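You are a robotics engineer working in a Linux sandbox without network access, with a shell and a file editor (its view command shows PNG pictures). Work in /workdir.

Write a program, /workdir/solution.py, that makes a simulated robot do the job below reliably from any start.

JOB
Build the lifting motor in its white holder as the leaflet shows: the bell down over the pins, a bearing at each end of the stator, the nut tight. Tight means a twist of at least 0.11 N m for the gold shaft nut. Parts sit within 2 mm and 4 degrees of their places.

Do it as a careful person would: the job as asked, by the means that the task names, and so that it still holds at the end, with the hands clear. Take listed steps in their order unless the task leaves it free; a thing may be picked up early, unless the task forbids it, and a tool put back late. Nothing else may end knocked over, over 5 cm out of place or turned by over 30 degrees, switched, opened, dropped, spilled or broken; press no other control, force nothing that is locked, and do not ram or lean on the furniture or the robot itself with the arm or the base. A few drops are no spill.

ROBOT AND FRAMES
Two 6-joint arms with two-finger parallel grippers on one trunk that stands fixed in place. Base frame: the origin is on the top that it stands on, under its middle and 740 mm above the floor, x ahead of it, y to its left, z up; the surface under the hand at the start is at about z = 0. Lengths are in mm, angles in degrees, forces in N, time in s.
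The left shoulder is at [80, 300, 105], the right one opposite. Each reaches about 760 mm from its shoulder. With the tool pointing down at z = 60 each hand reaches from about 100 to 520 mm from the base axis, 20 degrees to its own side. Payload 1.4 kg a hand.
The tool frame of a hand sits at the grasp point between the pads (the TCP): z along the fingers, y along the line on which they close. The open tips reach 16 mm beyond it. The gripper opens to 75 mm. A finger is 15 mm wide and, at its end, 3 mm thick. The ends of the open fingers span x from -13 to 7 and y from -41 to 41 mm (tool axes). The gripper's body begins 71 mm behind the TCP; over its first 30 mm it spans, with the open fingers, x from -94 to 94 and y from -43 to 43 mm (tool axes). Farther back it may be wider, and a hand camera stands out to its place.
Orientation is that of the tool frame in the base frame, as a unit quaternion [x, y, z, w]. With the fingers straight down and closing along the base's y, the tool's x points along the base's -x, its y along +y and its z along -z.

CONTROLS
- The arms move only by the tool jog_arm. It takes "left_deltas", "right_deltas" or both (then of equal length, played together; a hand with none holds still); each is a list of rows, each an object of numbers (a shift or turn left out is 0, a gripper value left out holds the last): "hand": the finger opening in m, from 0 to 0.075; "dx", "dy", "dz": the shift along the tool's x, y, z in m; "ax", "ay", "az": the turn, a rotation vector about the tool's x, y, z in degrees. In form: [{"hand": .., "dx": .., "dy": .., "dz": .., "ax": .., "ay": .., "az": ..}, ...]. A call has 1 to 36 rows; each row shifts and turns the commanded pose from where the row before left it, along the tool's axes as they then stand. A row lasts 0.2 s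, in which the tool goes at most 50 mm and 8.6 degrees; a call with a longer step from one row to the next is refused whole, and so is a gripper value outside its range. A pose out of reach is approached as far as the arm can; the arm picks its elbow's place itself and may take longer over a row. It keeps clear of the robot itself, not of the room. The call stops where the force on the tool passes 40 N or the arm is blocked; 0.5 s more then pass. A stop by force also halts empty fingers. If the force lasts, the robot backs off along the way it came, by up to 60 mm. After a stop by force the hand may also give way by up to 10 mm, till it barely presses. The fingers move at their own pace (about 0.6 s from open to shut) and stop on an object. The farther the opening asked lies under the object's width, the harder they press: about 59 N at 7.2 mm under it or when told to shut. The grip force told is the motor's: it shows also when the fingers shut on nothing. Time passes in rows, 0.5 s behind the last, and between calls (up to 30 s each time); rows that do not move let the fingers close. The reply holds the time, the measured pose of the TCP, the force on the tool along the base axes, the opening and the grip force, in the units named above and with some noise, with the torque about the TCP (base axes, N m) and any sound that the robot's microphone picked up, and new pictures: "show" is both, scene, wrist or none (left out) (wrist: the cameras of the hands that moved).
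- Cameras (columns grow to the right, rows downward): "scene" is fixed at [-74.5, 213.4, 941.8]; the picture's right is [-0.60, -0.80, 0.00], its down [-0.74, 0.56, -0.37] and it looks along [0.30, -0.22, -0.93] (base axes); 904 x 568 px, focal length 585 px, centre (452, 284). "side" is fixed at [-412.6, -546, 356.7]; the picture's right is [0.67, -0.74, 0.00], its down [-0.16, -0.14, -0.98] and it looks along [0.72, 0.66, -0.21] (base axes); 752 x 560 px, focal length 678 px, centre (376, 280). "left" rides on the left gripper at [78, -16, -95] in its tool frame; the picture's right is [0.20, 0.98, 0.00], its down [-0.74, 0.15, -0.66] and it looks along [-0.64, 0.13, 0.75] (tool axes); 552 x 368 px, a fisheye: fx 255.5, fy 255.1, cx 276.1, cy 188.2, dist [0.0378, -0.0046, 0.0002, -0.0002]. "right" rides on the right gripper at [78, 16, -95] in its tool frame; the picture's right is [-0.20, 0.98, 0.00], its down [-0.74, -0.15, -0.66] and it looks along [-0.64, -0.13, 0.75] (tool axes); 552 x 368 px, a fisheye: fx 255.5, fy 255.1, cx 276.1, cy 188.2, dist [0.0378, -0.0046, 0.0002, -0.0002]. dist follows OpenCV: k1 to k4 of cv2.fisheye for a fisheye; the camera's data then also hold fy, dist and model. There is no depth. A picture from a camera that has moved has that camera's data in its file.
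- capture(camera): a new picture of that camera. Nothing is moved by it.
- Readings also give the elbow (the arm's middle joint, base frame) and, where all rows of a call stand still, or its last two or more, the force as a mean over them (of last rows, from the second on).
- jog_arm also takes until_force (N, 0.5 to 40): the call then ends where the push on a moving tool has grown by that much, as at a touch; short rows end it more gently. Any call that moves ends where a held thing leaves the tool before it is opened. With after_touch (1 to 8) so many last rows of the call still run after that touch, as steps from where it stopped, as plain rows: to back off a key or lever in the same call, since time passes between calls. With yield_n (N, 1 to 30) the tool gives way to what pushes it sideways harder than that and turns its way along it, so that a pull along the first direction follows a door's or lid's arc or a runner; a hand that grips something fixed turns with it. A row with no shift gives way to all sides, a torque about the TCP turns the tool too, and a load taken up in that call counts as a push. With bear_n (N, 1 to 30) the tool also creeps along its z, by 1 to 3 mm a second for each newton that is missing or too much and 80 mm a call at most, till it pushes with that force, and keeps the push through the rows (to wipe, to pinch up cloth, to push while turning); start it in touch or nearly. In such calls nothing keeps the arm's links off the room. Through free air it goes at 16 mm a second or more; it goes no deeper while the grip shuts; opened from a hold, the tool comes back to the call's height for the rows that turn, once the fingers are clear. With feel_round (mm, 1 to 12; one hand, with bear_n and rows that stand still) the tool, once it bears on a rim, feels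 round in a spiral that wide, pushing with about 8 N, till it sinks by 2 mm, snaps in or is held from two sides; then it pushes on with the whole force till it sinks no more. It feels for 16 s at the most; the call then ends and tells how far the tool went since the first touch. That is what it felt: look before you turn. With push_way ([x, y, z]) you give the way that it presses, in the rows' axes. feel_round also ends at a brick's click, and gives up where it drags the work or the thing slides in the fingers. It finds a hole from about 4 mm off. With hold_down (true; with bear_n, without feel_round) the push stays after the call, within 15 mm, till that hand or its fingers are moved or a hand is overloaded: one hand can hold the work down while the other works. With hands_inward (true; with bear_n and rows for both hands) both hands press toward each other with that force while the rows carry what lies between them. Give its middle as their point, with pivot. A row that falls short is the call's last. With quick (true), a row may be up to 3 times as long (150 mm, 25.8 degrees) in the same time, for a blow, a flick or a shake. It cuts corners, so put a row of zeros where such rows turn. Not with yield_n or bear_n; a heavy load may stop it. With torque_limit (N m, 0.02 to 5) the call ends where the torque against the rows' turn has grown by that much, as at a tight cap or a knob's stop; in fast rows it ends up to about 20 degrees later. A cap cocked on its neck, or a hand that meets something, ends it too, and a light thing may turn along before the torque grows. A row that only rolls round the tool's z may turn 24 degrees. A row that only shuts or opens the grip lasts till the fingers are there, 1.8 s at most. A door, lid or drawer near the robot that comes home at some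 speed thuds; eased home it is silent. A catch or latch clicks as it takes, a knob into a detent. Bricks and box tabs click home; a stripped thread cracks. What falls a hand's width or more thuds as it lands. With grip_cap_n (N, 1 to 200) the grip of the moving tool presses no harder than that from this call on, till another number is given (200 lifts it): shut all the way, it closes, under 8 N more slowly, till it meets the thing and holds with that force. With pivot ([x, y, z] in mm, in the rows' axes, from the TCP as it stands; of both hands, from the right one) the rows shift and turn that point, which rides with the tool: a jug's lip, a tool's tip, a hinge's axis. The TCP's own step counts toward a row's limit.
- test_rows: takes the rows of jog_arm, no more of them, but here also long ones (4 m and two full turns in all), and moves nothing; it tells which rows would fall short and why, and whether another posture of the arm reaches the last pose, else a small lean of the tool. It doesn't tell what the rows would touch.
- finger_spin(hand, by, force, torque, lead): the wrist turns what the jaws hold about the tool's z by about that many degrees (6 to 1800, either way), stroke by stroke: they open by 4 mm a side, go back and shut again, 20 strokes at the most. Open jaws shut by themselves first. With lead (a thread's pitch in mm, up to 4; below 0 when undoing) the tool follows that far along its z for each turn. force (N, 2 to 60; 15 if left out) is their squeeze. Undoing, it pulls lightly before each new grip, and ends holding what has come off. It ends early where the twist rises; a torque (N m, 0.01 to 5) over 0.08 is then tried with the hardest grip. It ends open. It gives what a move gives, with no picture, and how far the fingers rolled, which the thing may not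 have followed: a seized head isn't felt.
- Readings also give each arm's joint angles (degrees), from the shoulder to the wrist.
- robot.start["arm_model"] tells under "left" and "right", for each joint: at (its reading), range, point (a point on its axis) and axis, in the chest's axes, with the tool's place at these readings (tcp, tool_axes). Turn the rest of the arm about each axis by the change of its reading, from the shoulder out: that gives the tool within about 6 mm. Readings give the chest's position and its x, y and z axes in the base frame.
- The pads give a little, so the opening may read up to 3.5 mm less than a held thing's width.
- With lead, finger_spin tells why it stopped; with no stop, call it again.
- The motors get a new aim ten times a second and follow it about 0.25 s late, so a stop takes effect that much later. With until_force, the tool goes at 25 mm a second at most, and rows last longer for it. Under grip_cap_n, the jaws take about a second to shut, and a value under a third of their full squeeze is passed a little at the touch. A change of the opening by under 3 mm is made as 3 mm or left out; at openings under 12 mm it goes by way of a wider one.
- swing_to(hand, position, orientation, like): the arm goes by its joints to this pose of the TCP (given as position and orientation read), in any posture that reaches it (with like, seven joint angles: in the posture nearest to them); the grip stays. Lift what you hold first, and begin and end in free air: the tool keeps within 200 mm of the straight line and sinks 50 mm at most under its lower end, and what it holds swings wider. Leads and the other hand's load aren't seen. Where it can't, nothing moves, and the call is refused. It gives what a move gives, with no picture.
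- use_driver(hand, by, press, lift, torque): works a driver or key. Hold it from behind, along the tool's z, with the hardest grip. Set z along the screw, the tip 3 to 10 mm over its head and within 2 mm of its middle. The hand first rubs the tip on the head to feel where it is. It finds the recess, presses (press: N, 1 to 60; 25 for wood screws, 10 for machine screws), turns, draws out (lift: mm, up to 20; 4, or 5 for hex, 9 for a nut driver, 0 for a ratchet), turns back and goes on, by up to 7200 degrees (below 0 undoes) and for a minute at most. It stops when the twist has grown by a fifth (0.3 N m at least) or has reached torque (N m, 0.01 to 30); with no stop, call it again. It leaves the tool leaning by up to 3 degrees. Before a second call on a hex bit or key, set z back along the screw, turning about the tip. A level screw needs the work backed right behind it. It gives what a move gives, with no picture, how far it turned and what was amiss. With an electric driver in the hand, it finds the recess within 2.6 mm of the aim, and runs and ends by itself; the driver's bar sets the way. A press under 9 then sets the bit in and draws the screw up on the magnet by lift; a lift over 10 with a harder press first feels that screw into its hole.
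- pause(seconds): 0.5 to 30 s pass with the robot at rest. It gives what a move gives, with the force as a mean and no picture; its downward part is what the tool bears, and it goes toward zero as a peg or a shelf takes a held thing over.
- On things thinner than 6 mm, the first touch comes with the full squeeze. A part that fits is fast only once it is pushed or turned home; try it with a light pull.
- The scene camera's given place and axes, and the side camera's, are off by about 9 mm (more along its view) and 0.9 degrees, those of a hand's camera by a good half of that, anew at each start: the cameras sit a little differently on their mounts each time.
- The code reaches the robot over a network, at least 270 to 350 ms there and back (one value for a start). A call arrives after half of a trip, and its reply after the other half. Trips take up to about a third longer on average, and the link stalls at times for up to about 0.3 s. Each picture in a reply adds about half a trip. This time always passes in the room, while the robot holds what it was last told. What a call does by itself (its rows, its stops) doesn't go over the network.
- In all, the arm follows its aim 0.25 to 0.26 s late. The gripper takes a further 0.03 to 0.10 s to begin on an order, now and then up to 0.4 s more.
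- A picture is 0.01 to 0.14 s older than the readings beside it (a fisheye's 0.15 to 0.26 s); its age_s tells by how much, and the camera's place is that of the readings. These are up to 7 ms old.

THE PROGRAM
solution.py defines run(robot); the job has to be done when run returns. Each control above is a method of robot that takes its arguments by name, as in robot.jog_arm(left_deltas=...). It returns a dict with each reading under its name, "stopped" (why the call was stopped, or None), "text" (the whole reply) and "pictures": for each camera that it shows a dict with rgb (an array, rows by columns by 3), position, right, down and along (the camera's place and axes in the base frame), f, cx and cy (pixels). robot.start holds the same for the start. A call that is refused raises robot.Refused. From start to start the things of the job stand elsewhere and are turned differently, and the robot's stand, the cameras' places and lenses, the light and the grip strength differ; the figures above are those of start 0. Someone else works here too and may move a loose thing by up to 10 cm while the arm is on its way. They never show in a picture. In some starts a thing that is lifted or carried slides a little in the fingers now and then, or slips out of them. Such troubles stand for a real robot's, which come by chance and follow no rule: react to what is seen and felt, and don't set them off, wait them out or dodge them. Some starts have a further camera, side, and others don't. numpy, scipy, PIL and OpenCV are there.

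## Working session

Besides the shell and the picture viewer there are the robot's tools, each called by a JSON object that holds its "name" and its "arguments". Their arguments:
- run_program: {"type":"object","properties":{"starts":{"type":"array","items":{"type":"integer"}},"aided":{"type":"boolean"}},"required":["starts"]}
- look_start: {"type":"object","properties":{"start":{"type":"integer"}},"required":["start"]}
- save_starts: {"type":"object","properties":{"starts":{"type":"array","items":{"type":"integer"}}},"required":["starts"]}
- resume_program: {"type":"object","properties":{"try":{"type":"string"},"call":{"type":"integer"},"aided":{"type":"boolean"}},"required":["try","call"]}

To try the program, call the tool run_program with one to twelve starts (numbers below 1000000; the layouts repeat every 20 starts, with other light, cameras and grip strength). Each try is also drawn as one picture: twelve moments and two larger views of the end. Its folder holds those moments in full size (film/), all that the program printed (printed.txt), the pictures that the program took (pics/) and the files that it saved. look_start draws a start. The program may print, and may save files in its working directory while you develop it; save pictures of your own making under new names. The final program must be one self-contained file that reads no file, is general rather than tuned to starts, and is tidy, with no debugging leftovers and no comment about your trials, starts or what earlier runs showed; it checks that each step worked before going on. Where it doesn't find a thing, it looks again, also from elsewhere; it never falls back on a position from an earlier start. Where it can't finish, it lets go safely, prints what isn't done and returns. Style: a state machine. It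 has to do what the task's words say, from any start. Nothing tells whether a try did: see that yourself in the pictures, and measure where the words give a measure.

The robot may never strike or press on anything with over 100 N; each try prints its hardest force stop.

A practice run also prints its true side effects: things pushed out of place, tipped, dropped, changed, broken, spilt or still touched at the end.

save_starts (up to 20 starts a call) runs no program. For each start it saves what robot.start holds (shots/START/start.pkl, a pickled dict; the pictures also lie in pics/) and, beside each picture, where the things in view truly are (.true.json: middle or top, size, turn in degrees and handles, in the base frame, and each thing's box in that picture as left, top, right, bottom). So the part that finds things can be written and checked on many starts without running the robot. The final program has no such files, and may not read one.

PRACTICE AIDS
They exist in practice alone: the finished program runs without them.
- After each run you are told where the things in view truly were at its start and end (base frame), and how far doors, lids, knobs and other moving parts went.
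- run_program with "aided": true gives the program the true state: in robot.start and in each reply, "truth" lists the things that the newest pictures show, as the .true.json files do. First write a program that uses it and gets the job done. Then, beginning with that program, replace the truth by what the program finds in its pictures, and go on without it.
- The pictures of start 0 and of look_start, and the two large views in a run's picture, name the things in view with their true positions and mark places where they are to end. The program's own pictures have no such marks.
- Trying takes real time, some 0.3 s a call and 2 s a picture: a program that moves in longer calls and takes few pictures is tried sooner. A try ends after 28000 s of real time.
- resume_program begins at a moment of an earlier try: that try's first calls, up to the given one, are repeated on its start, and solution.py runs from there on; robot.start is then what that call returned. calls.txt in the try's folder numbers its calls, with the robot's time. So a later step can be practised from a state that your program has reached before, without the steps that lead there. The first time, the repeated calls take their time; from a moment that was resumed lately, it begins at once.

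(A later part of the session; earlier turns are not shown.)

```bash
cd /workdir; cat > lib0.py <<'E'
import numpy as np, pickle, os
from scipy.spatial.transform import Rotation as Rot
np.set_printoptions(precision=2,suppress=True,linewidth=200)
DOWN=np.diag([-1.,1,-1])
def Rz(a): return Rot.from_euler('z',a,degrees=True).as_matrix()
def Ry(a): return Rot.from_euler('y',a,degrees=True).as_matrix()
def Rx(a): return Rot.from_euler('x',a,degrees=True).as_matrix()
def ori(yaw,lean=0): return Rz(yaw)@Ry(-lean)@DOWN
class B:
    def __init__(s,robot,name):
        s.r=robot;s.last=robot.start;s.log=[('start',robot.start)];s.name=name
    def pose(s,h): return np.array(s.last[h+'_position']),Rot.from_quat(s.last[h+'_orientation']).as_matrix()
    def call(s,fn,tag='',**k):
        r=getattr(s.r,fn)(**k)
        if 'left_position' in r: s.last=r
        s.log.append((tag or fn,r));return r
    def rows(s,p0,R0,p1,R1,step=30,deg=7,hand=None):
        rv=Rot.from_matrix(R0.T@R1).as_rotvec()
        n=int(max(1,np.ceil(np.linalg.norm(p1-p0)/step),np.ceil(np.degrees(np.linalg.norm(rv))/deg)))
        out=[]
        for i in range(n):
            R=R0@Rot.from_rotvec(rv*i/n).as_matrix();d=R.T@(p1-p0)/n/1000;a=np.degrees(rv)/n
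            row=dict(dx=d[0],dy=d[1],dz=d[2],ax=a[0],ay=a[1],az=a[2])
            if hand is not None: row['hand']=hand/1000
            out.append({k:float(v) for k,v in row.items()})
        return out
    def goto(s,h,p,R,tag='',step=30,hand=None,extra=0,**k):
        p0,R0=s.pose(h);p=np.array(p,float)
        r=s.call('jog_arm',tag,**{h+'_deltas':s.rows(p0,R0,p,R,step,hand=hand)+[{}]*extra},**k)
        p1,R1=s.pose(h)
        print(tag,h,'t',r['clock'],'want',p,'err',p1-p,'rot',np.degrees(Rot.from_matrix(R1@R.T).as_rotvec()),'F',r[h+'_ft_force'],r['stopped'])
        return r
    def save(s): pickle.dump(s.log,open(s.name+'.pkl','wb'))
E
cat > exp.py <<'E'
def run(robot):
    b=B(robot,'e1')
    print(os.getcwd(), os.listdir('.'))
    for i in range(3):
        r=b.call('jog_arm',left_deltas=[{'dx':0}]);print(r['clock'],r['left_position'],r['left_orientation'])
    print(r['text'])
    for d in (-0.02,0.02,-0.001,-0.001,-0.001,-0.001,-0.001,0.001,0.001,0.001,0.001,0.001):
        r=b.call('jog_arm',left_deltas=[{'dz':d}]);print(d,r['clock'],r['left_position'],r['left_orientation'],r['left_ft_force'])
    for d in (0.001,)*6+(-0.001,)*6:
        r=b.call('jog_arm',left_deltas=[{'dy':d}]);print('y',d,r['clock'],r['left_position'],r['left_orientation'],r['left_ft_force'])
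    b.goto('left',[300,207,100],ori(0),'a')
    b.goto('left',[300,207,55],ori(0),'bearing',show='wrist',extra=2)
    b.goto('left',[308,158,60],ori(0),'nut',show='wrist',extra=2)
    b.goto('left',[280,100,110],ori(-30),'up')
    b.goto('left',[249,-44,100],ori(-60),'holder_hi',show='wrist',extra=2)
    r=b.goto('left',[249,-44,45],ori(-60),'holder',show='both',extra=2)
    print(r['text'])
    b.goto('left',[249,-44,110],ori(-60),'up')
    b.goto('left',[126,89,110],ori(-75),'up')
    b.goto('left',[126,89,70],ori(-75),'bell',show='both',extra=2)
    b.goto('left',[200,200,130],ori(-45),'up')
    b.goto('right',[239,-194,120],ori(30),'up')
    b.goto('right',[239,-194,55],ori(30),'stator',show='both',extra=2)
    b.goto('right',[239,-194,120],ori(30),'up')
    r=b.call('capture',camera='right');print(r.keys(), r['text'])
    b.save()
E
cat lib0.py exp.py > solution.py
```

```text
(no output)
```

{"name": "run_program", "arguments": {"starts": [0], "aided": true}}

```text
start 0: the program ran to its end; ended at 52 s after 41 calls; force stops 0; side effects: none; picture: runs/002_start0/film.png
truly, at the start (base frame, mm): red motor bell middle [126.0, 89.0, 24.0], turned 170.0 degrees; ball bearing middle [300.0, 207.0, 24.0], turned -81.0 degrees; wound stator middle [239.0, -194.0, 16.0], turned 83.0 degrees; ball bearing middle [317.0, 108.0, 24.0], turned -81.0 degrees; gold shaft nut middle [308.0, 158.0, 28.0], turned 99.0 degrees; leaflet middle [531.0, -169.0, 133.0], turned -105.0 degrees; bearing peg board middle [308.0, 158.0, 13.0], turned -81.0 degrees; spring clamp middle [531.0, 439.0, 13.0], turned 125.0 degrees; green cell middle [284.0, -461.0, 41.0], turned 90.0 degrees; green cell middle [284.0, -507.0, 41.0], turned 90.0 degrees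; wooden cell rack middle [284.0, -530.0, 15.0], turned -90.0 degrees; green cell middle [284.0, -553.0, 41.0], turned 90.0 degrees; green cell middle [284.0, -599.0, 41.0], turned 90.0 degrees; silver thumb nut middle [204.0, -595.0, 8.0], turned 90.0 degrees
truly, at the end (base frame, mm): red motor bell middle [169.0, 130.0, 24.0], turned 169.0 degrees; ball bearing middle [300.0, 207.0, 24.0], turned -81.0 degrees; wound stator middle [239.0, -194.0, 16.0], turned 83.0 degrees; ball bearing middle [317.0, 108.0, 24.0], turned -81.0 degrees; gold shaft nut middle [308.0, 158.0, 28.0], turned 99.0 degrees; bearing peg board middle [308.0, 158.0, 13.0], turned -81.0 degrees; green cell middle [284.0, -461.0, 41.0], turned 90.0 degrees; leaflet middle [531.0, -169.0, 133.0], turned -105.0 degrees; green cell middle [284.0, -507.0, 41.0], turned 90.0 degrees; wooden cell rack middle [284.0, -530.0, 15.0], turned -90.0 degrees; spring clamp middle [531.0, 439.0, 13.0], turned 125.0 degrees
.003, -0.011] [0.6, 0.3, 0.0]
y -0.001 26.5 [394.9, 298.5, 115.8] [0.001, 1.0, -0.003, -0.011] [0.4, -0.2, 0.0]
y -0.001 27.5 [395.0, 297.9, 115.7] [0.001, 1.0, -0.003, -0.011] [0.5, 0.3, 0.3]
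a left t 29.3 want [300. 207. 100.] err [ 1.2 -1.6  1.3] rot [-0.23  0.    0.11] F [5.3, -1.6, 1.2] None
bearing left t 30.9 want [300. 207.  55.] err [-0.6  0.1  2.9] rot [ 0.11 -0.23 -0.11] F [-0.1, 0.2, 0.5] None
nut left t 32.6 want [308. 158.  60.] err [ 0.3  2.  -2.5] rot [ 0.11  0.11 -0.23] F [-1.8, 1.0, -0.2] None
up left t 34.6 want [280. 100. 110.] err [ 0.2  0.3 -2.6] rot [0.09 0.33 0.57] F [-2.2, 1.8, -1.8] None
holder_hi left t 36.8 want [249. -44. 100.] err [-1.1 -1.1  1.3] rot [-0.43 -0.28  0.16] F [-1.4, 2.8, -1.3] None
holder left t 38.5 want [249. -44.  45.] err [ 0.2 -2.2  1.3] rot [-0.27 -0.24 -0.26] F [0.4, 0.2, 1.9] None
clock: 38.5
left_position: [249.2, -46.2, 46.3]
left_orientation: [0.502, 0.865, -0.001, 0.003]
left_ft_force: [0.4, 0.2, 1.9]
left_mean force: [0.25, -0.78, 1.28]
left_ft_torque: [0.0, 0.01, 0.02]
left_gripper_width: 74.9
left_grip_force: 0.0
left_joint angles: [61.2, 39.0, 0.0, 70.1, 70.6, 90.1, 1.0]
left_elbow: [148.9, 137.2, 310.0]
right_position: [387.7, -220.5, 121.4]
right_orientation: [0.004, 1.0, 0.0, -0.011]
right_ft_force: [-0.7, -0.1, -0.5]
right_mean force: [0.11, 0.23, 0.15]
right_ft_torque: [0.02, 0.0, 0.02]
right_gripper_width: 74.9
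right_grip_force: 0.1
right_joint angles: [11.9, 25.5, 0.0, 74.3, 81.5, 89.8, 12.4]
right_elbow: [190.9, -272.1, 343.0]
left joints allow a turn about the tool's z of: [120.0, -120.0]
chest position: [0.2, 0.1, 105.0]
chest axes: [[1.0, 0.0, 0.0], [0.0, 1.0, 0.0], [0.0, 0.0, 1.0]]
up left t 40.2 want [249. -44. 110.] err [-0.6  1.6 -1.8] rot [ 0.41  0.03 -0.26] F [-3.1, 4.6, -3.7] None
up left t 42.2 want [126.  89. 110.] err [ 2.9 -1.4  0. ] rot [0.39 0.13 0.27] F [1.9, -2.7, 1.6] None
bell left t 43.8 want [126.  89.  70.] err [-0.6 -0.3  2.5] rot [-0.5   0.1  -0.05] F [-0.4, -0.5, 1.2] None
up left t 45.9 want [200. 200. 130.] err [-3.7  0.8 -2.9] rot [0.54 0.4  0.33] F [-0.4, 0.2, -1.7] None
up right t 47.9 want [ 239. -194.  120.] err [0.4 1.3 1.1] rot [ 0.1   0.5  -0.45] F [1.9, 1.3, 1.5] None
stator right t 49.7 want [ 239. -194.   55.] err [0.3 1.2 2.4] rot [ 0.29 -0.63  0.27] F [0.8, -0.9, 1.7] None
up right t 51.5 want [ 239. -194.  120.] err [-1.4 -1.4 -5.2] rot [-0.23  0.41  0.13] F [-4.1, -1.9, -2.9] None
dict_keys(['stopped', 'text', 'taken', 'truth', 'pictures']) taken
```

```bash
cd /workdir; ls; ls runs/002_start0 runs/002_start0/*/; head -50 runs/002_start0/printed.txt; head -5 runs/002_start0/calls.txt
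```

```text
exp.py
holders.json
lib0.py
pics
reach0.py
runs
shots
solution.py
start0
runs/002_start0:
calls.txt
e1.pkl
film
film.png
pics
printed.txt
solution.py

runs/002_start0/film/:
00_0s.png
01_5s.png
02_10s.png
03_15s.png
04_20s.png
05_26s.png
06_26s.png
07_33s.png
08_39s.png
09_44s.png
10_50s.png
11_52s.png

runs/002_start0/pics/:
000_left.json
000_left.png
000_right.json
000_right.png
000_scene.json
000_scene.png
000_side.json
000_side.png
034_left.json
034_left.png
035_left.json
035_left.png
038_left.json
038_left.png
039_left.json
039_left.png
039_scene.json
039_scene.png
042_left.json
042_left.png
042_scene.json
042_scene.png
045_right.json
045_right.png
045_scene.json
045_scene.png
047_right.json
047_right.png
/workdir/runs/002_start0 ['.link', 'solution.py', 'printed.txt', 'pics']
0.9 [395.1, 296.6, 116.2] [0.0, 1.0, -0.003, -0.011]
2.2 [395.1, 296.6, 116.2] [0.0, 1.0, -0.003, -0.011]
3.1 [395.1, 296.6, 116.2] [0.0, 1.0, -0.003, -0.011]
clock: 3.1
left_position: [395.1, 296.6, 116.2]
left_orientation: [0.0, 1.0, -0.003, -0.011]
left_ft_force: [0.1, 0.5, 0.6]
left_mean force: [-0.02, -0.16, 0.29]
left_ft_torque: [-0.02, -0.01, 0.01]
left_gripper_width: 74.9
left_grip_force: 0.0
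left_joint angles: [0.4, 25.2, 0.0, 76.0, 80.1, 89.7, 0.3]
left_elbow: [192.1, 298.9, 343.9]
right_position: [387.7, -220.5, 121.4]
right_orientation: [0.004, 1.0, 0.0, -0.011]
right_ft_force: [0.1, -0.2, 0.5]
right_mean force: [-0.18, 0.01, -0.07]
right_ft_torque: [0.01, 0.0, 0.03]
right_gripper_width: 74.9
right_grip_force: 0.1
right_joint angles: [11.9, 25.5, 0.0, 74.3, 81.5, 89.8, 12.4]
right_elbow: [190.9, -272.1, 343.0]
left joints allow a turn about the tool's z of: [120.0, -120.0]
chest position: [0.2, 0.1, 105.0]
chest axes: [[1.0, 0.0, 0.0], [0.0, 1.0, 0.0], [0.0, 0.0, 1.0]]
-0.02 4.1 [394.5, 297.1, 136.0] [0.0, 1.0, -0.003, -0.01] [-4.0, -0.2, -3.1]
0.02 5.1 [396.0, 296.7, 118.4] [0.0, 1.0, -0.003, -0.01] [3.9, -0.1, 2.5]
-0.001 6.1 [395.9, 296.6, 118.2] [0.001, 1.0, -0.003, -0.011] [-3.3, 0.0, -1.9]
-0.001 7.2 [395.8, 296.7, 118.3] [0.0, 1.0, -0.003, -0.011] [-1.1, 0.1, -0.2]
-0.001 8.2 [395.6, 296.6, 118.9] [0.001, 1.0, -0.003, -0.011] [4.1, -0.2, 1.6]
-0.001 9.2 [395.2, 296.5, 119.0] [0.001, 1.0, -0.003, -0.011] [-1.8, 0.2, -0.2]
-0.001 10.2 [394.9, 296.5, 120.0] [0.001, 1.0, -0.003, -0.011] [-1.8, -0.1, -0.6]
0.001 11.2 [395.0, 296.5, 120.0] [0.001, 1.0, -0.003, -0.011] [-0.1, 0.3, 0.2]
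0.001 12.3 [395.3, 296.5, 119.7] [0.001, 1.0, -0.003, -0.01] [1.3, -0.7, 1.4]
0.001 13.4 [395.8, 296.6, 119.2] [0.001, 1.0, -0.003, -0.01] [6.0, -0.2, 2.2]
0.001 14.4 [395.9, 296.3, 118.5] [0.0, 1.0, -0.003, -0.01] [1.3, 0.0, 0.8]
0.001 15.4 [395.6, 296.8, 117.1] [0.0, 1.0, -0.003, -0.011] [-2.7, -0.6, -1.0]
y 0.001 16.4 [395.3, 297.3, 117.0] [0.0, 1.0, -0.003, -0.011] [1.3, 0.0, 0.6]
y 0.001 17.4 [395.3, 297.3, 117.0] [0.0, 1.0, -0.003, -0.011] [0.8, 0.1, 0.8]
y 0.001 18.4 [395.1, 298.7, 116.7] [0.0, 1.0, -0.003, -0.011] [1.0, -0.2, 0.4]
y 0.001 19.4 [395.0, 299.5, 116.5] [0.0, 1.0, -0.003, -0.011] [1.5, 1.4, -0.1]
y 0.001 20.4 [395.0, 300.6, 116.6] [0.0, 1.0, -0.003, -0.011] [3.5, -0.3, 0.7]
y 0.001 21.5 [394.7, 301.7, 116.5] [0.0, 1.0, -0.003, -0.012] [-0.6, -1.6, -0.8]
y -0.001 22.5 [394.7, 301.3, 116.5] [0.0, 1.0, -0.003, -0.011] [0.6, -0.7, 1.7]
y -0.001 23.5 [395.1, 301.0, 115.8] [0.0, 1.0, -0.003, -0.011] [1.3, 0.4, 0.4]
y -0.001 24.5 [394.9, 300.2, 115.7] [0.001, 1.0, -0.003, -0.011] [-0.6, -0.7, -0.6]
y -0.001 25.4 [395.1, 299.8, 115.6] [0.0, 1.0, -0.003, -0.011] [0.6, 0.3, 0.0]
y -0.001 26.5 [394.9, 298.5, 115.8] [0.001, 1.0, -0.003, -0.011] [0.4, -0.2, 0.0]
y -0.001 27.5 [395.0, 297.9, 115.7] [0.001, 1.0, -0.003, -0.011] [0.5, 0.3, 0.3]
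1 0.9 s jog_arm
2 2.2 s jog_arm
3 3.1 s jog_arm
4 4.1 s jog_arm
5 5.1 s jog_arm
```

View /workdir/runs/002_start0/film.png

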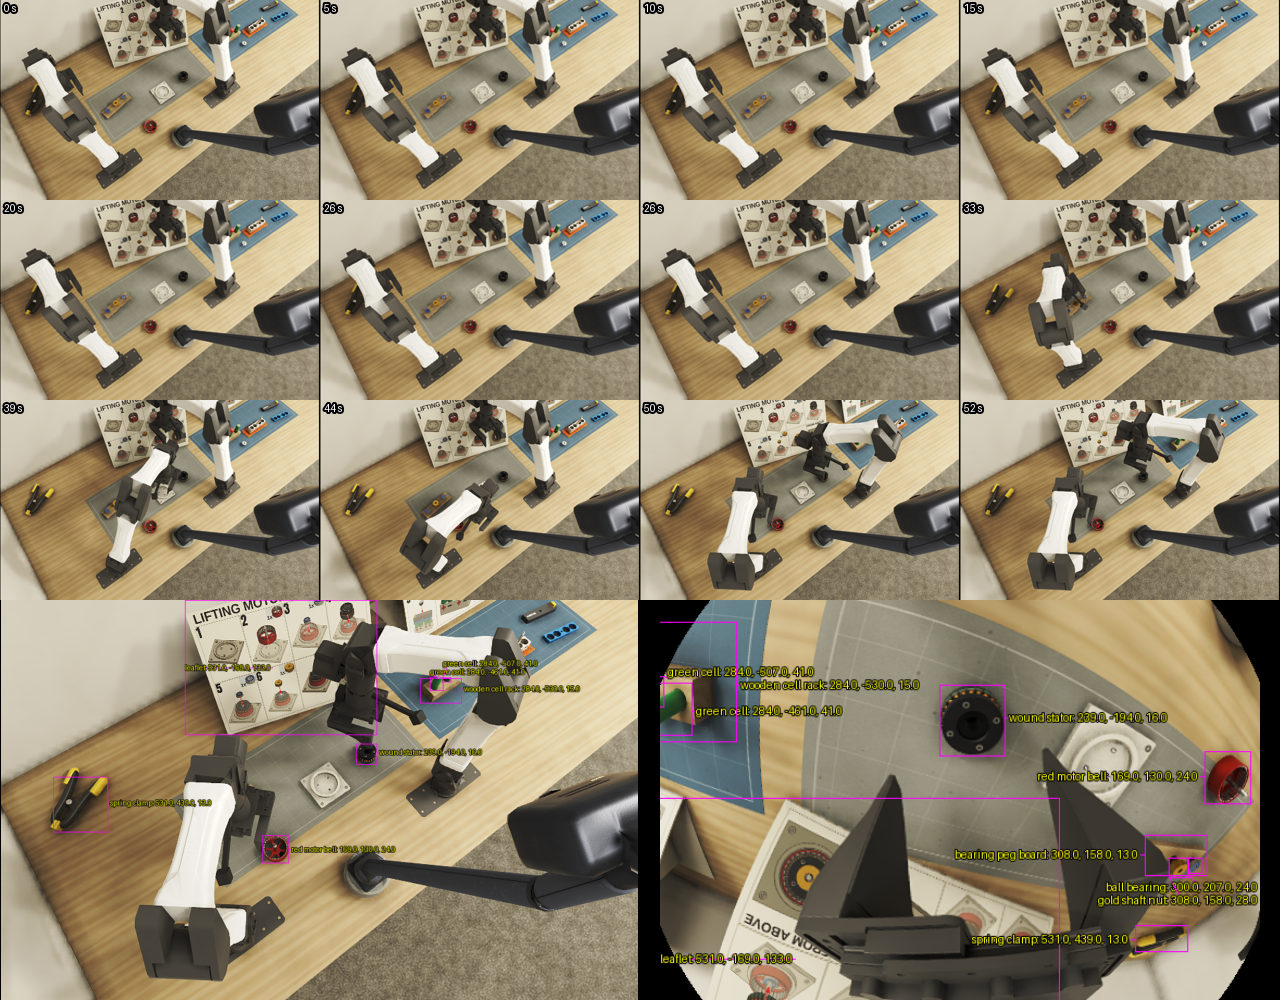

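```bash
cd /workdir; cat > mont.py <<'E'
import sys
from PIL import Image, ImageDraw
# mont.py out cols scale files...
out,cols,sc=sys.argv[1],int(sys.argv[2]),float(sys.argv[3])
ims=[]
for f in sys.argv[4:]:
    crop=None
    if '@' in f: f,c=f.split('@');crop=tuple(map(int,c.split(',')))
    im=Image.open(f).convert('RGB')
    if crop: im=im.crop(crop)
    im=im.resize((int(im.width*sc),int(im.height*sc)),Image.BICUBIC)
    ImageDraw.Draw(im).text((3,3),'/'.join(f.split('/')[-3:]).replace('/pics','')[-34:],fill=(255,255,0));ims.append(im)
w=max(i.width for i in ims);h=max(i.height for i in ims)
W=Image.new('RGB',(w*cols,h*((len(ims)+cols-1)//cols)))
for k,i in enumerate(ims): W.paste(i,((k%cols)*w,(k//cols)*h))
W.save(out)
E
P=runs/002_start0/pics; python3 mont.py pics/a.png 2 1.6 $P/034_left.png $P/035_left.png $P/038_left.png $P/039_left.png $P/042_left.png $P/045_right.png
```

```text
(no output)
```

View /workdir/pics/a.png

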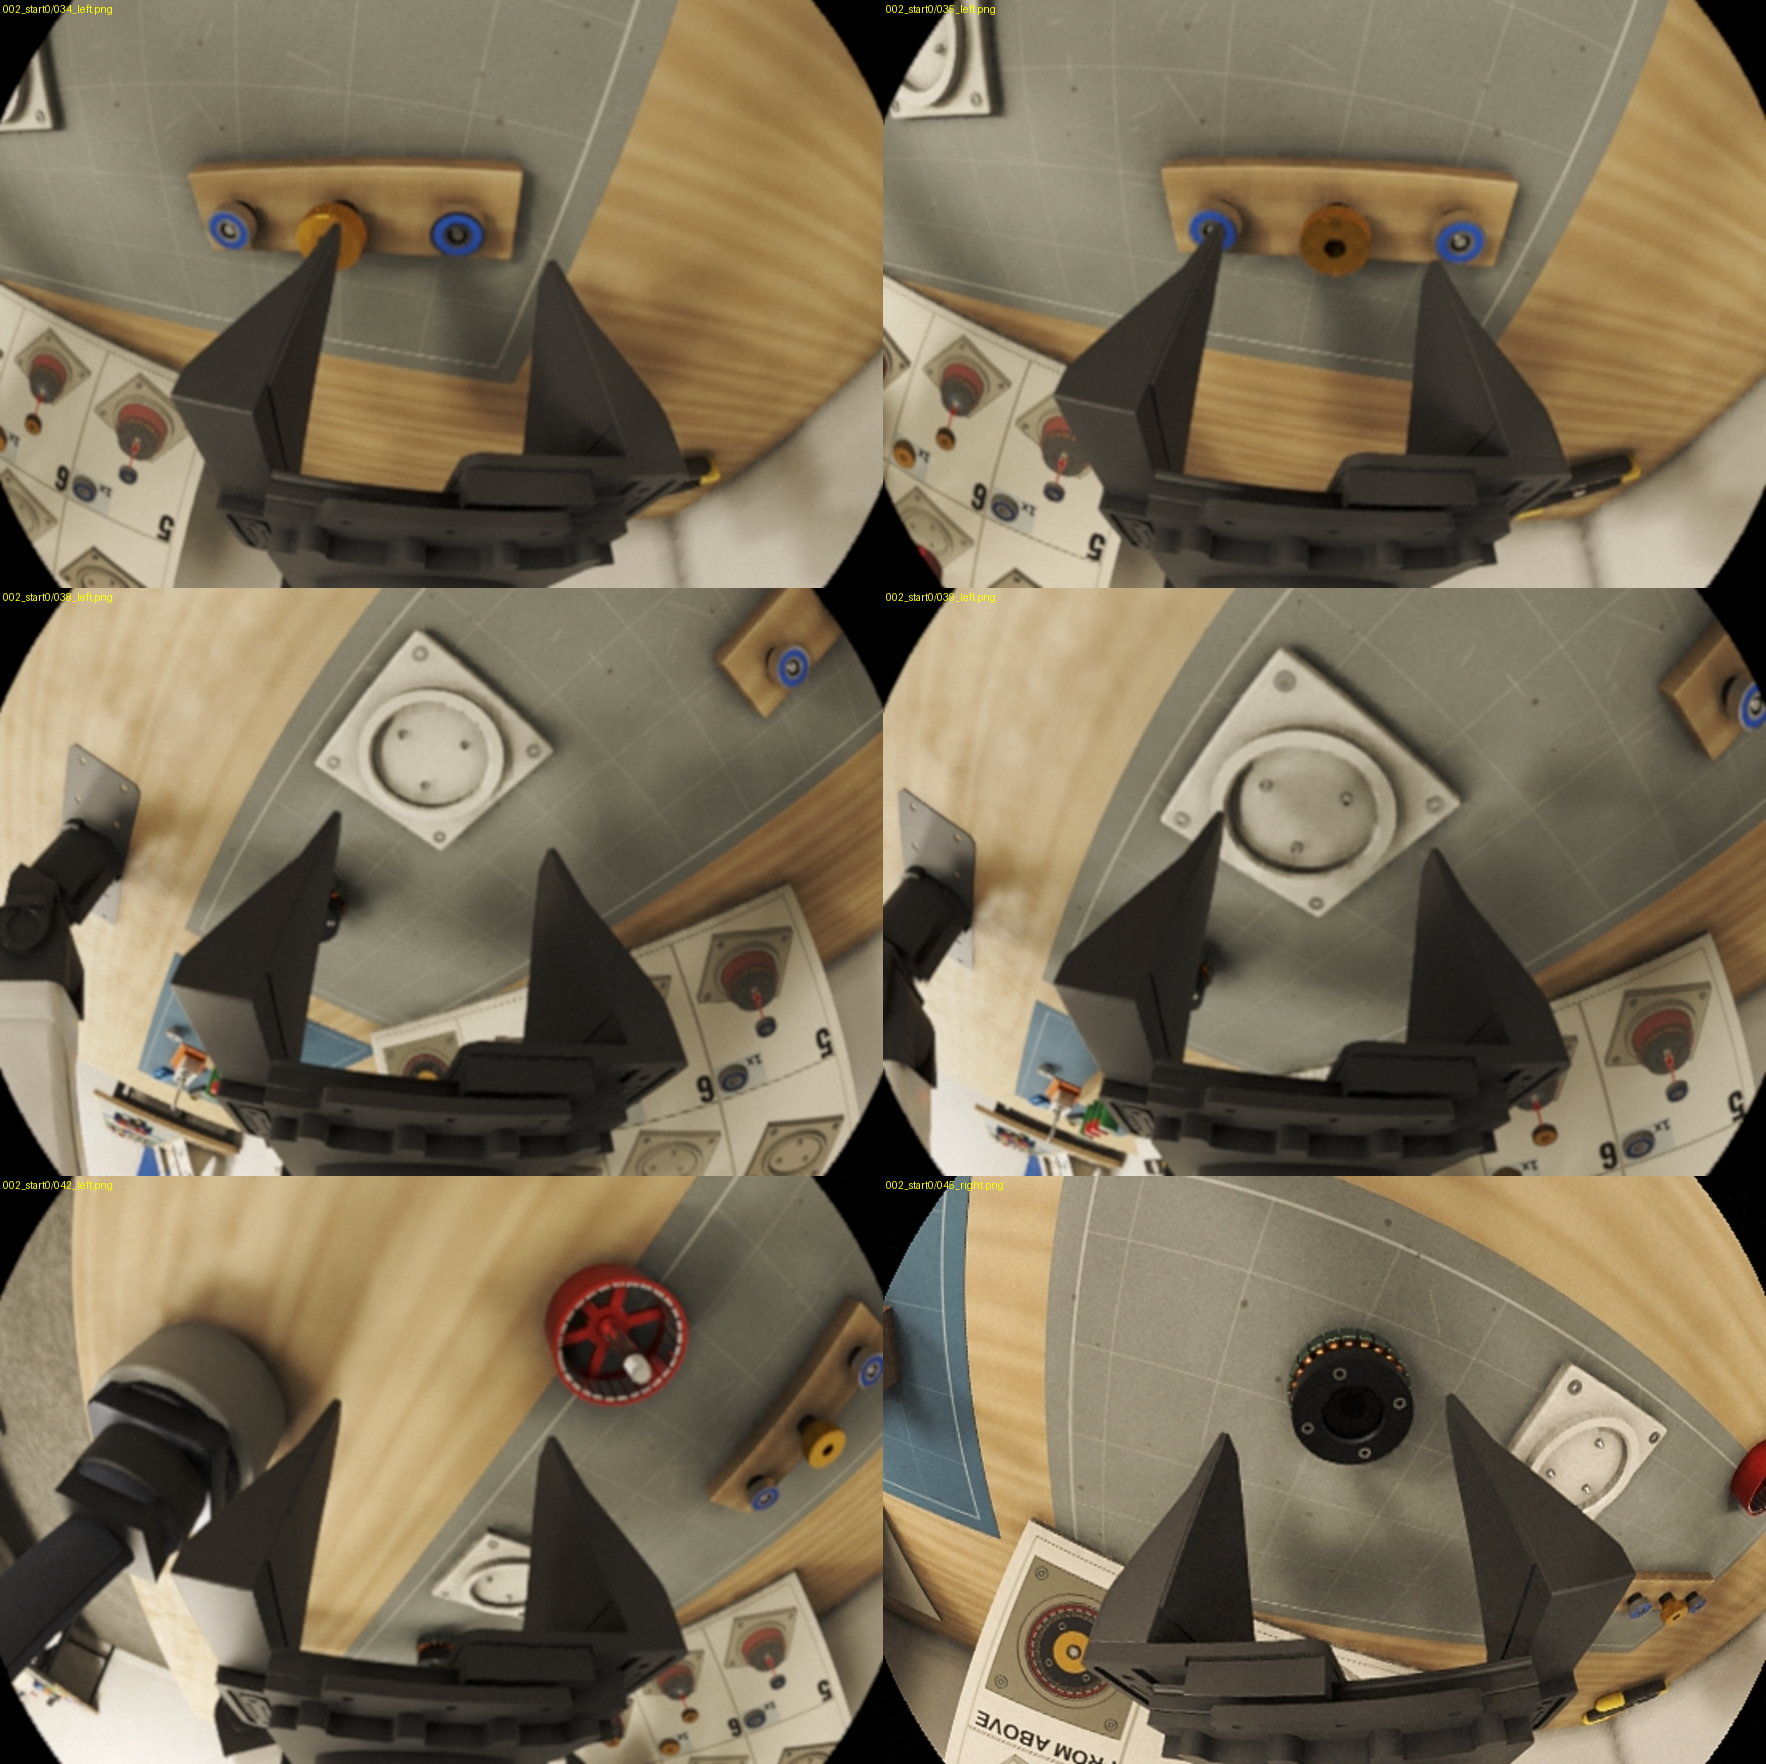

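```bash
cd /workdir; cat > exp.py <<'E'
import json
def run(robot):
    b=B(robot,'e2')
    H=json.load(open('/workdir/holders.json'))
    c=robot.start['pictures']['scene']['position']
    s=[k for k in range(20) if np.linalg.norm(pickle.load(open(f'/workdir/shots/{k}/start.pkl','rb'))['pictures']['scene']['position']-c)<1][0]
    hx=np.array(H[str(s)]+[0.])
    rng=np.random.default_rng(s)
    for h,base in (('left',[60,300]),('right',[60,-300])):
        sg=1 if h=='left' else -1
        b.goto(h,[250,sg*230,140],ori(-sg*20),'out')
        az=np.degrees(np.arctan2(hx[1]-base[1],hx[0]-base[0]))
        for i in range(22):
            yaw=az+rng.uniform(-50,50);lean=rng.choice([0,0,0,rng.uniform(-5,25)])
            if i<3: off=np.array([0,0,[45,70,110][i]]);yaw=az;lean=0
            else: off=Rz(az)@np.array([rng.uniform(-130,20),rng.uniform(-80,80),rng.uniform(85,130)])
            p=hx+off
            p0,R0=b.pose(h)
            b.goto(h,p,Rz(yaw)@Ry(-lean)@Rx(rng.uniform(-6,6) if i>=3 else 0)@DOWN,f'v{i}',show='wrist',extra=2)
        b.goto(h,[220,sg*260,140],ori(-sg*10),'out')
    b.save()
E
cat lib0.py exp.py > solution.py
```

```text
(no output)
```

{"name": "run_program", "arguments": {"starts": [2,19,10], "aided": true}}

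```text
start 2: the program ran to its end; ended at 119 s after 48 calls; force stops 0; side effects: none; picture: runs/003_start2/film.png
truly, at the start (base frame, mm): red motor bell middle [179.0, 102.0, 24.0], turned -45.0 degrees; ball bearing middle [373.0, 274.0, 24.0], turned -80.0 degrees; wound stator middle [344.0, -200.0, 16.0], turned 129.0 degrees; ball bearing middle [390.0, 175.0, 24.0], turned -80.0 degrees; gold shaft nut middle [382.0, 224.0, 28.0], turned 100.0 degrees; bearing peg board middle [382.0, 224.0, 13.0], turned -80.0 degrees; green cell middle [334.0, -411.0, 41.0], turned 90.0 degrees; green cell middle [334.0, -457.0, 41.0], turned 90.0 degrees; wooden cell rack middle [334.0, -480.0, 15.0], turned -90.0 degrees; green cell middle [334.0, -503.0, 41.0], turned 90.0 degrees; green cell middle [334.0, -549.0, 41.0], turned 90.0 degrees; spring clamp middle [581.0, 489.0, 13.0], turned 125.0 degrees; silver thumb nut middle [254.0, -545.0, 8.0], turned 90.0 degrees; leaflet middle [605.0, 62.0, 133.0], turned -84.0 degrees; white pack shell middle [299.0, -680.0, 49.0], turned -90.0 degrees; leaflet middle [588.0, -680.0, 133.0], turned -90.0 degrees
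truly, at the end (base frame, mm): red motor bell middle [179.0, 102.0, 24.0], turned -45.0 degrees; ball bearing middle [373.0, 274.0, 24.0], turned -80.0 degrees; wound stator middle [344.0, -200.0, 16.0], turned 129.0 degrees; ball bearing middle [390.0, 175.0, 24.0], turned -80.0 degrees; gold shaft nut middle [382.0, 224.0, 28.0], turned 100.0 degrees; green cell middle [334.0, -411.0, 41.0], turned 90.0 degrees; bearing peg board middle [382.0, 224.0, 13.0], turned -80.0 degrees; green cell middle [334.0, -457.0, 41.0], turned 90.0 degrees; wooden cell rack middle [334.0, -480.0, 15.0], turned -90.0 degrees; green cell middle [334.0, -503.0, 41.0], turned 90.0 degrees; silver thumb nut middle [254.0, -545.0, 8.0], turned 90.0 degrees; green cell middle [334.0, -549.0, 41.0], turned 90.0 degrees; leaflet middle [605.0, 62.0, 133.0], turned -84.0 degrees; white pack shell middle [299.0, -680.0, 49.0], turned -90.0 degrees; spring clamp middle [581.0, 489.0, 13.0], turned 125.0 degrees
-0.15  0.42] F [1.2, 1.7, -0.8] None
v2 right t 67.9 want [278.8  -39.27 110.  ] err [-0.2  -0.93 -2.3 ] rot [-0.26  0.01  0.31] F [-0.4, 1.0, -1.6] None
v3 right t 70.4 want [145.68 -96.64 115.19] err [0.72 1.24 2.61] rot [0.63 0.26 0.29] F [0.4, 0.8, 2.0] None
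v4 right t 72.0 want [149.24 -77.23 127.48] err [ 0.06 -2.07 -0.58] rot [ 0.17 -0.21 -0.23] F [-0.6, -1.9, -0.1] None
v5 right t 74.6 want [ 313.1  -101.22  106.15] err [-1.5  -1.28  1.65] rot [-0.57 -0.07 -0.42] F [-2.2, -1.6, -1.3] None
v6 right t 76.6 want [ 261.   -146.8   102.58] err [ 2.6   3.2  -1.98] rot [0.42 0.16 0.19] F [1.5, 0.9, 0.1] None
v7 right t 79.2 want [208.5   -5.39  97.05] err [ 0.6  -3.31  0.55] rot [-0.58 -0.01 -0.32] F [-0.2, -1.5, -0.2] None
v8 right t 82.3 want [329.47 -65.14 108.31] err [-3.27  3.54  0.79] rot [ 0.79 -0.38  1.15] F [-1.5, -1.5, -1.6] None
v9 right t 84.5 want [219.45 -14.87  90.03] err [ 1.25 -0.73 -0.93] rot [-0.3   0.38 -0.76] F [0.1, -1.2, -0.2] None
v10 right t 87.4 want [ 161.13 -107.5   117.75] err [2.17 2.8  0.45] rot [-0.04 -0.53  0.3 ] F [0.1, 2.2, 1.1] None
v11 right t 89.6 want [ 270.09 -155.18  118.53] err [-1.59 -0.52 -0.43] rot [ 0.13  0.5  -0.27] F [-0.6, 0.2, 0.3] None
v12 right t 92.5 want [312.65 -62.81 106.07] err [ 2.05 -3.29 -0.87] rot [-0.11 -0.55 -0.25] F [-1.1, -2.6, -1.6] None
v13 right t 95.5 want [176.1  -87.23 112.67] err [1.   1.03 0.53] rot [-0.16  0.54  0.42] F [1.1, 1.3, 0.8] None
v14 right t 99.3 want [294.71 -78.75  85.53] err [-2.71 -0.35  2.27] rot [ 0.14 -0.32 -0.49] F [-1.5, -0.9, -0.1] None
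v15 right t 101.6 want [ 218.3  -128.13  111.89] err [ 3.8  -0.47 -0.89] rot [-0.1   0.05  0.37] F [1.4, 1.1, -0.3] None
v16 right t 103.6 want [260.84 -76.64  95.41] err [-3.84 -2.36  0.39] rot [ 0.26  0.44 -0.09] F [0.2, -1.4, 0.1] None
v17 right t 107.4 want [ 246.53 -164.66   87.01] err [ 1.97  1.66 -1.01] rot [-0.29 -0.15  0.49] F [0.5, 0.7, 0.0] None
v18 right t 109.9 want [216.65 -73.71 126.97] err [-0.15  0.01 -0.47] rot [ 0.71  0.11 -0.95] F [-1.2, -2.6, 0.0] None
v19 right t 111.9 want [271.44 -18.75  92.14] err [0.76 1.35 4.16] rot [-0.12 -0.13 -0.09] F [-1.1, -2.6, -1.4] None
v20 right t 114.8 want [279.86 -48.7   97.47] err [-0.36 -0.6  -3.67] rot [-0.91 -0.19  1.11] F [0.9, 1.5, 1.3] None
v21 right t 117.0 want [ 226.73 -153.78   99.55] err [-2.13  1.18 -0.25] rot [ 0.35  0.27 -0.5 ] F [0.3, 2.0, 0.6] None
out right t 118.8 want [ 220. -260.  140.] err [ 1.  -0.5 -3.8] rot [-0.22 -0.13  0.1 ] F [3.0, 1.6, 0.7] None

start 19: the program ran to its end; ended at 116 s after 48 calls; force stops 0; side effects: none; picture: runs/003_start19/film.png
truly, at the start (base frame, mm): red motor bell middle [222.0, 96.0, 24.0], turned 135.0 degrees; ball bearing middle [346.0, 260.0, 24.0], turned -105.0 degrees; wound stator middle [142.0, -184.0, 16.0], turned -125.0 degrees; ball bearing middle [320.0, 164.0, 24.0], turned -105.0 degrees; gold shaft nut middle [333.0, 212.0, 28.0], turned 75.0 degrees; bearing peg board middle [333.0, 212.0, 13.0], turned -105.0 degrees; green cell middle [334.0, -411.0, 41.0], turned 90.0 degrees; green cell middle [334.0, -457.0, 41.0], turned 90.0 degrees; wooden cell rack middle [334.0, -480.0, 15.0], turned -90.0 degrees; green cell middle [334.0, -503.0, 41.0], turned 90.0 degrees; green cell middle [334.0, -549.0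, 41.0], turned 90.0 degrees; spring clamp middle [581.0, 489.0, 13.0], turned 125.0 degrees; silver thumb nut middle [254.0, -545.0, 8.0], turned 90.0 degrees; leaflet middle [550.0, 22.0, 133.0], turned -100.0 degrees; white pack shell middle [299.0, -680.0, 49.0], turned -90.0 degrees; leaflet middle [588.0, -680.0, 133.0], turned -90.0 degrees
truly, at the end (base frame, mm): red motor bell middle [222.0, 96.0, 24.0], turned 135.0 degrees; ball bearing middle [346.0, 260.0, 24.0], turned -105.0 degrees; wound stator middle [142.0, -184.0, 16.0], turned -125.0 degrees; ball bearing middle [320.0, 164.0, 24.0], turned -105.0 degrees; gold shaft nut middle [333.0, 212.0, 28.0], turned 75.0 degrees; bearing peg board middle [333.0, 212.0, 13.0], turned -105.0 degrees; green cell middle [334.0, -411.0, 41.0], turned 90.0 degrees; green cell middle [334.0, -457.0, 41.0], turned 90.0 degrees; wooden cell rack middle [334.0, -480.0, 15.0], turned -90.0 degrees; green cell middle [334.0, -503.0, 41.0], turned 90.0 degrees; silver thumb nut middle [254.0, -545.0, 8.0], turned 90.0 degrees; green cell middle [334.0, -549.0, 41.0], turned 90.0 degrees; leaflet middle [550.0, 22.0, 133.0], turned -100.0 degrees; white pack shell middle [299.0, -680.0, 49.0], turned -90.0 degrees; spring clamp middle [581.0, 489.0, 13.0], turned 125.0 degrees
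 [0.1  0.05 0.22] F [-1.7, -0.9, -1.1] None
v2 right t 66.7 want [302.62  -1.92 110.  ] err [-0.92  1.22 -0.6 ] rot [-0.36 -0.04  0.07] F [-4.6, -7.0, -2.9] None
v3 right t 68.6 want [368.27 -42.14  91.13] err [-0.27 -0.96  0.37] rot [-0.09  0.25  0.09] F [-2.2, -1.6, -0.9] None
v4 right t 71.4 want [274.58 -35.97  89.91] err [ 2.02 -0.03 -3.11] rot [-0.51 -0.12  0.  ] F [2.2, 1.6, 1.0] None
v5 right t 73.1 want [246.25 -25.34 115.58] err [0.95 0.34 1.92] rot [-0.14 -0.03 -0.34] F [1.7, 0.6, 1.0] None
v6 right t 75.3 want [344.13 -12.13 113.16] err [ 1.17  4.03 -0.76] rot [ 1.9  -1.21  0.5 ] F [-4.7, -3.8, -3.0] None
v7 right t 77.6 want [ 263.55 -105.95  112.71] err [-2.55 -2.25  5.09] rot [-2.01  1.04  0.1 ] F [1.9, 1.1, 1.2] None
v8 right t 80.0 want [318.56 -47.29  86.69] err [ 0.04 -0.01  1.01] rot [ 0.97 -0.03 -0.46] F [-0.8, -2.5, -2.2] None
v9 right t 83.3 want [244.83 -98.84  92.07] err [-0.53 -1.46 -0.87] rot [-0.6   0.05  0.55] F [1.2, 1.8, 1.7] None
v10 right t 86.3 want [234.25  34.63 106.73] err [ 2.75 -0.03  2.17] rot [ 0.15 -0.01 -0.53] F [-2.1, -2.0, -1.6] None
v11 right t 88.8 want [276.56  36.91  91.19] err [-2.06  0.99  0.21] rot [ 0.07 -0.29 -0.09] F [-1.5, -1.6, -0.9] None
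v12 right t 91.0 want [254.87 -59.59  97.74] err [ 0.63  2.19 -2.04] rot [0.04 0.67 0.31] F [1.5, 1.9, 1.0] None
v13 right t 92.9 want [ 238.9  -115.6   107.06] err [-0.3  -1.2   0.14] rot [-0.2  -0.51 -0.03] F [0.6, 0.5, -0.1] None
v14 right t 96.2 want [317.67 -54.77 107.13] err [ 0.33 -1.03  2.57] rot [0.45 0.23 0.61] F [-2.6, -1.9, -1.7] None
v15 right t 99.2 want [ 295.12 -124.82  125.3 ] err [-0.32  0.12 -2.1 ] rot [-0.79  0.12 -0.84] F [1.7, 0.8, 0.9] None
v16 right t 102.1 want [206.36 -32.35 116.17] err [-0.86 -0.85  0.93] rot [0.54 0.01 0.33] F [2.6, 3.6, 2.5] None
v17 right t 104.1 want [225.04  -1.01  94.63] err [-1.04 -0.29  0.37] rot [-0.01 -0.56  0.22] F [-2.8, -2.7, -1.2] None
v18 right t 106.0 want [270.16   2.41  88.88] err [ 1.14 -0.31 -1.38] rot [-0.5   0.3   0.32] F [1.5, 1.5, 1.2] None
v19 right t 108.8 want [181.67 -26.29 114.64] err [1.73 0.89 0.26] rot [ 0.3   0.08 -0.96] F [-1.7, -1.0, -0.8] None
v20 right t 111.1 want [319.37 -56.19  96.9 ] err [-0.77  0.69  3.7 ] rot [ 0.16 -0.39  0.42] F [-0.6, -1.4, -0.1] None
v21 right t 113.1 want [274.13 -74.98  90.21] err [ 0.67  1.38 -0.71] rot [ 0.77  0.37 -0.2 ] F [-0.2, -0.7, 0.2] None
out right t 116.3 want [ 220. -260.  140.] err [ 0.8 -0.7 -0.1] rot [-1.03 -0.09  0.78] F [3.1, 1.3, 2.0] None

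start 10: the program ran to its end; ended at 117 s after 48 calls; force stops 0; side effects: none; picture: runs/003_start10/film.png
truly, at the start (base frame, mm): red motor bell middle [104.0, 30.0, 24.0], turned -113.0 degrees; ball bearing middle [391.0, 213.0, 24.0], turned -102.0 degrees; wound stator middle [379.0, -267.0, 16.0], turned 155.0 degrees; ball bearing middle [370.0, 115.0, 24.0], turned -102.0 degrees; gold shaft nut middle [381.0, 164.0, 28.0], turned 78.0 degrees; green cell middle [334.0, -411.0, 41.0], turned 90.0 degrees; bearing peg board middle [381.0, 164.0, 13.0], turned -102.0 degrees; green cell middle [334.0, -457.0, 41.0], turned 90.0 degrees; leaflet middle [555.0, -154.0, 133.0], turned -93.0 degrees; wooden cell rack middle [334.0, -480.0, 15.0], turned -90.0 degrees; green cell middle [334.0, -503.0, 41.0], turned 90.0 degrees; green cell middle [334.0, -549.0, 41.0], turned 90.0 degrees; spring clamp middle [581.0, 489.0, 13.0], turned 125.0 degrees; silver thumb nut middle [254.0, -545.0, 8.0], turned 90.0 degrees; white pack shell middle [299.0, -680.0, 49.0], turned -90.0 degrees; leaflet middle [588.0, -680.0, 133.0], turned -90.0 degrees
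truly, at the end (base frame, mm): red motor bell middle [104.0, 30.0, 24.0], turned -113.0 degrees; ball bearing middle [391.0, 213.0, 24.0], turned -102.0 degrees; wound stator middle [379.0, -267.0, 16.0], turned 155.0 degrees; ball bearing middle [370.0, 115.0, 24.0], turned -102.0 degrees; gold shaft nut middle [381.0, 164.0, 28.0], turned 78.0 degrees; green cell middle [334.0, -411.0, 41.0], turned 90.0 degrees; bearing peg board middle [381.0, 164.0, 13.0], turned -102.0 degrees; green cell middle [334.0, -457.0, 41.0], turned 90.0 degrees; wooden cell rack middle [334.0, -480.0, 15.0], turned -90.0 degrees; green cell middle [334.0, -503.0, 41.0], turned 90.0 degrees; silver thumb nut middle [254.0, -545.0, 8.0], turned 90.0 degrees; green cell middle [334.0, -549.0, 41.0], turned 90.0 degrees; leaflet middle [555.0, -154.0, 133.0], turned -93.0 degrees; spring clamp middle [581.0, 489.0, 13.0], turned 125.0 degrees; white pack shell middle [299.0, -680.0, 49.0], turned -90.0 degrees
 -0.18] F [-3.6, -2.7, -1.1] None
v2 right t 68.5 want [298.66   5.27 110.  ] err [ 0.64 -0.77 -0.7 ] rot [-0.1  -0.05 -0.03] F [-1.9, -2.7, -1.4] None
v3 right t 71.2 want [192.85 -23.68 123.98] err [ 1.95 -0.02 -2.08] rot [-0.59  0.17 -0.19] F [0.6, 1.8, 1.0] None
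v4 right t 73.2 want [230.6  -88.61  97.26] err [-3.9   4.11 -1.06] rot [0.66 0.31 0.78] F [-0.3, 0.8, 0.8] None
v5 right t 76.6 want [ 272.62 -104.36  125.81] err [ 1.28 -2.34  2.29] rot [-0.09 -0.42  0.2 ] F [-0.7, -1.1, -0.6] None
v6 right t 78.8 want [177.01 -60.82  91.11] err [ 2.29 -1.18 -0.31] rot [-0.23  0.25 -0.72] F [1.4, 2.0, 0.4] None
v7 right t 81.0 want [276.16 -50.43  98.41] err [-1.46  0.03  0.49] rot [-0.13 -0.24  0.25] F [-3.2, -1.2, -0.4] None
v8 right t 83.0 want [ 275.9  -127.26  128.83] err [ 2.6   4.76 -1.83] rot [0.49 0.19 0.61] F [1.8, 2.2, 1.1] None
v9 right t 85.2 want [270.54 -42.53  94.85] err [-2.34 -2.57  0.95] rot [-0.09  0.32 -0.33] F [1.9, 1.0, 1.2] None
v10 right t 87.4 want [289.74 -25.08 101.44] err [-2.04 -2.02  0.56] rot [ 0.01 -0.73  0.21] F [-2.3, -1.9, -0.8] None
v11 right t 89.4 want [295.65  22.46  90.64] err [ 1.85  0.84 -0.04] rot [-0.25  0.36  0.15] F [-4.9, -5.7, -2.6] None
v12 right t 91.7 want [199.37 -41.92 116.92] err [-1.37  1.92 -2.72] rot [ 0.1   0.49 -0.96] F [1.6, 1.8, 0.9] None
v13 right t 94.6 want [273.48  46.68 101.96] err [ 0.92 -2.68  4.54] rot [ 0.27 -0.83  0.03] F [-1.5, -3.9, -1.2] None
v14 right t 97.0 want [260.25 -88.13 108.3 ] err [ 0.05  3.33 -1.  ] rot [-0.26  0.61  0.83] F [0.9, 1.6, -0.6] None
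v15 right t 99.5 want [334.66 -30.   109.66] err [ 1.74 -1.8   3.44] rot [ 0.12 -0.41 -0.85] F [-0.8, -1.0, -0.2] None
v16 right t 102.1 want [207.89 -60.37  91.32] err [ 2.51 -1.83 -1.92] rot [-0.42 -0.04  0.72] F [1.2, 1.1, 1.3] None
v17 right t 104.1 want [ 242.66 -110.34  127.52] err [-4.66  2.64 -3.52] rot [ 0.28  0.63 -0.27] F [0.1, 0.2, -0.3] None
v18 right t 106.7 want [321.23  -0.15  89.27] err [ 1.47 -2.05  4.73] rot [ 0.1  -0.59 -0.31] F [-1.1, -0.6, -1.5] None
v19 right t 108.9 want [217.26  19.87 100.52] err [ 0.54  0.93 -3.02] rot [-0.26  0.76  0.6 ] F [1.1, 1.5, -0.6] None
v20 right t 111.3 want [338.66 -50.93  95.17] err [ 0.34 -1.47  3.03] rot [ 0.24 -0.92 -0.43] F [-0.9, -1.5, -0.8] None
v21 right t 113.7 want [208.45   7.65 113.94] err [ 2.65 -1.75 -1.24] rot [-0.42  0.27  0.5 ] F [-0.5, -0.7, -0.2] None
out right t 116.9 want [ 220. -260.  140.] err [-3.7  2.2 -1. ] rot [ 0.58 -0.06 -0.6 ] F [1.2, 1.6, 1.7] None
```

```bash
cd /workdir; ls runs/003_start2/pics | head -20 | tr '\n' ' '; python3 - <<'E'
import pickle
from PIL import Image
for s in (2,19,10):
    L=pickle.load(open(f'runs/003_start{s}/e2.pkl','rb'))
    k=0
    for t,r in L:
        if t=='v0':
            for c,p in r['pictures'].items():
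                Image.fromarray(p['rgb']).save(f'pics/h{s}{c}.png'); print(s,c,{a:b for a,b in p.items() if a in('f','fy','cx','cy','dist','age_s')},p['rgb'].shape)
E
python3 mont.py pics/a.png 3 2.5 pics/h{2,19,10}left.png@150,10,400,230 pics/h{2,19,10}right.png@150,10,400,230
```

```text
000_left.json 000_left.png 000_right.json 000_right.png 000_scene.json 000_scene.png 000_side.json 000_side.png 002_left.json 002_left.png 004_left.json 004_left.png 005_left.json 005_left.png 006_left.json 006_left.png 008_left.json 008_left.png 009_left.json 009_left.png 2 left {'f': 255.5, 'cx': 276.1, 'cy': 188.2, 'fy': 255.1, 'dist': array([ 0.0378, -0.0046,  0.0002, -0.0002]), 'age_s': 0.222} (368, 552, 3)
2 right {'f': 255.5, 'cx': 276.1, 'cy': 188.2, 'fy': 255.1, 'dist': array([ 0.0378, -0.0046,  0.0002, -0.0002]), 'age_s': 0.248} (368, 552, 3)
19 left {'f': 255.5, 'cx': 276.1, 'cy': 188.2, 'fy': 255.1, 'dist': array([ 0.0378, -0.0046,  0.0002, -0.0002]), 'age_s': 0.222} (368, 552, 3)
19 right {'f': 255.5, 'cx': 276.1, 'cy': 188.2, 'fy': 255.1, 'dist': array([ 0.0378, -0.0046,  0.0002, -0.0002]), 'age_s': 0.232} (368, 552, 3)
10 left {'f': 255.5, 'cx': 276.1, 'cy': 188.2, 'fy': 255.1, 'dist': array([ 0.0378, -0.0046,  0.0002, -0.0002]), 'age_s': 0.212} (368, 552, 3)
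10 right {'f': 255.5, 'cx': 276.1, 'cy': 188.2, 'fy': 255.1, 'dist': array([ 0.0378, -0.0046,  0.0002, -0.0002]), 'age_s': 0.207} (368, 552, 3)
```

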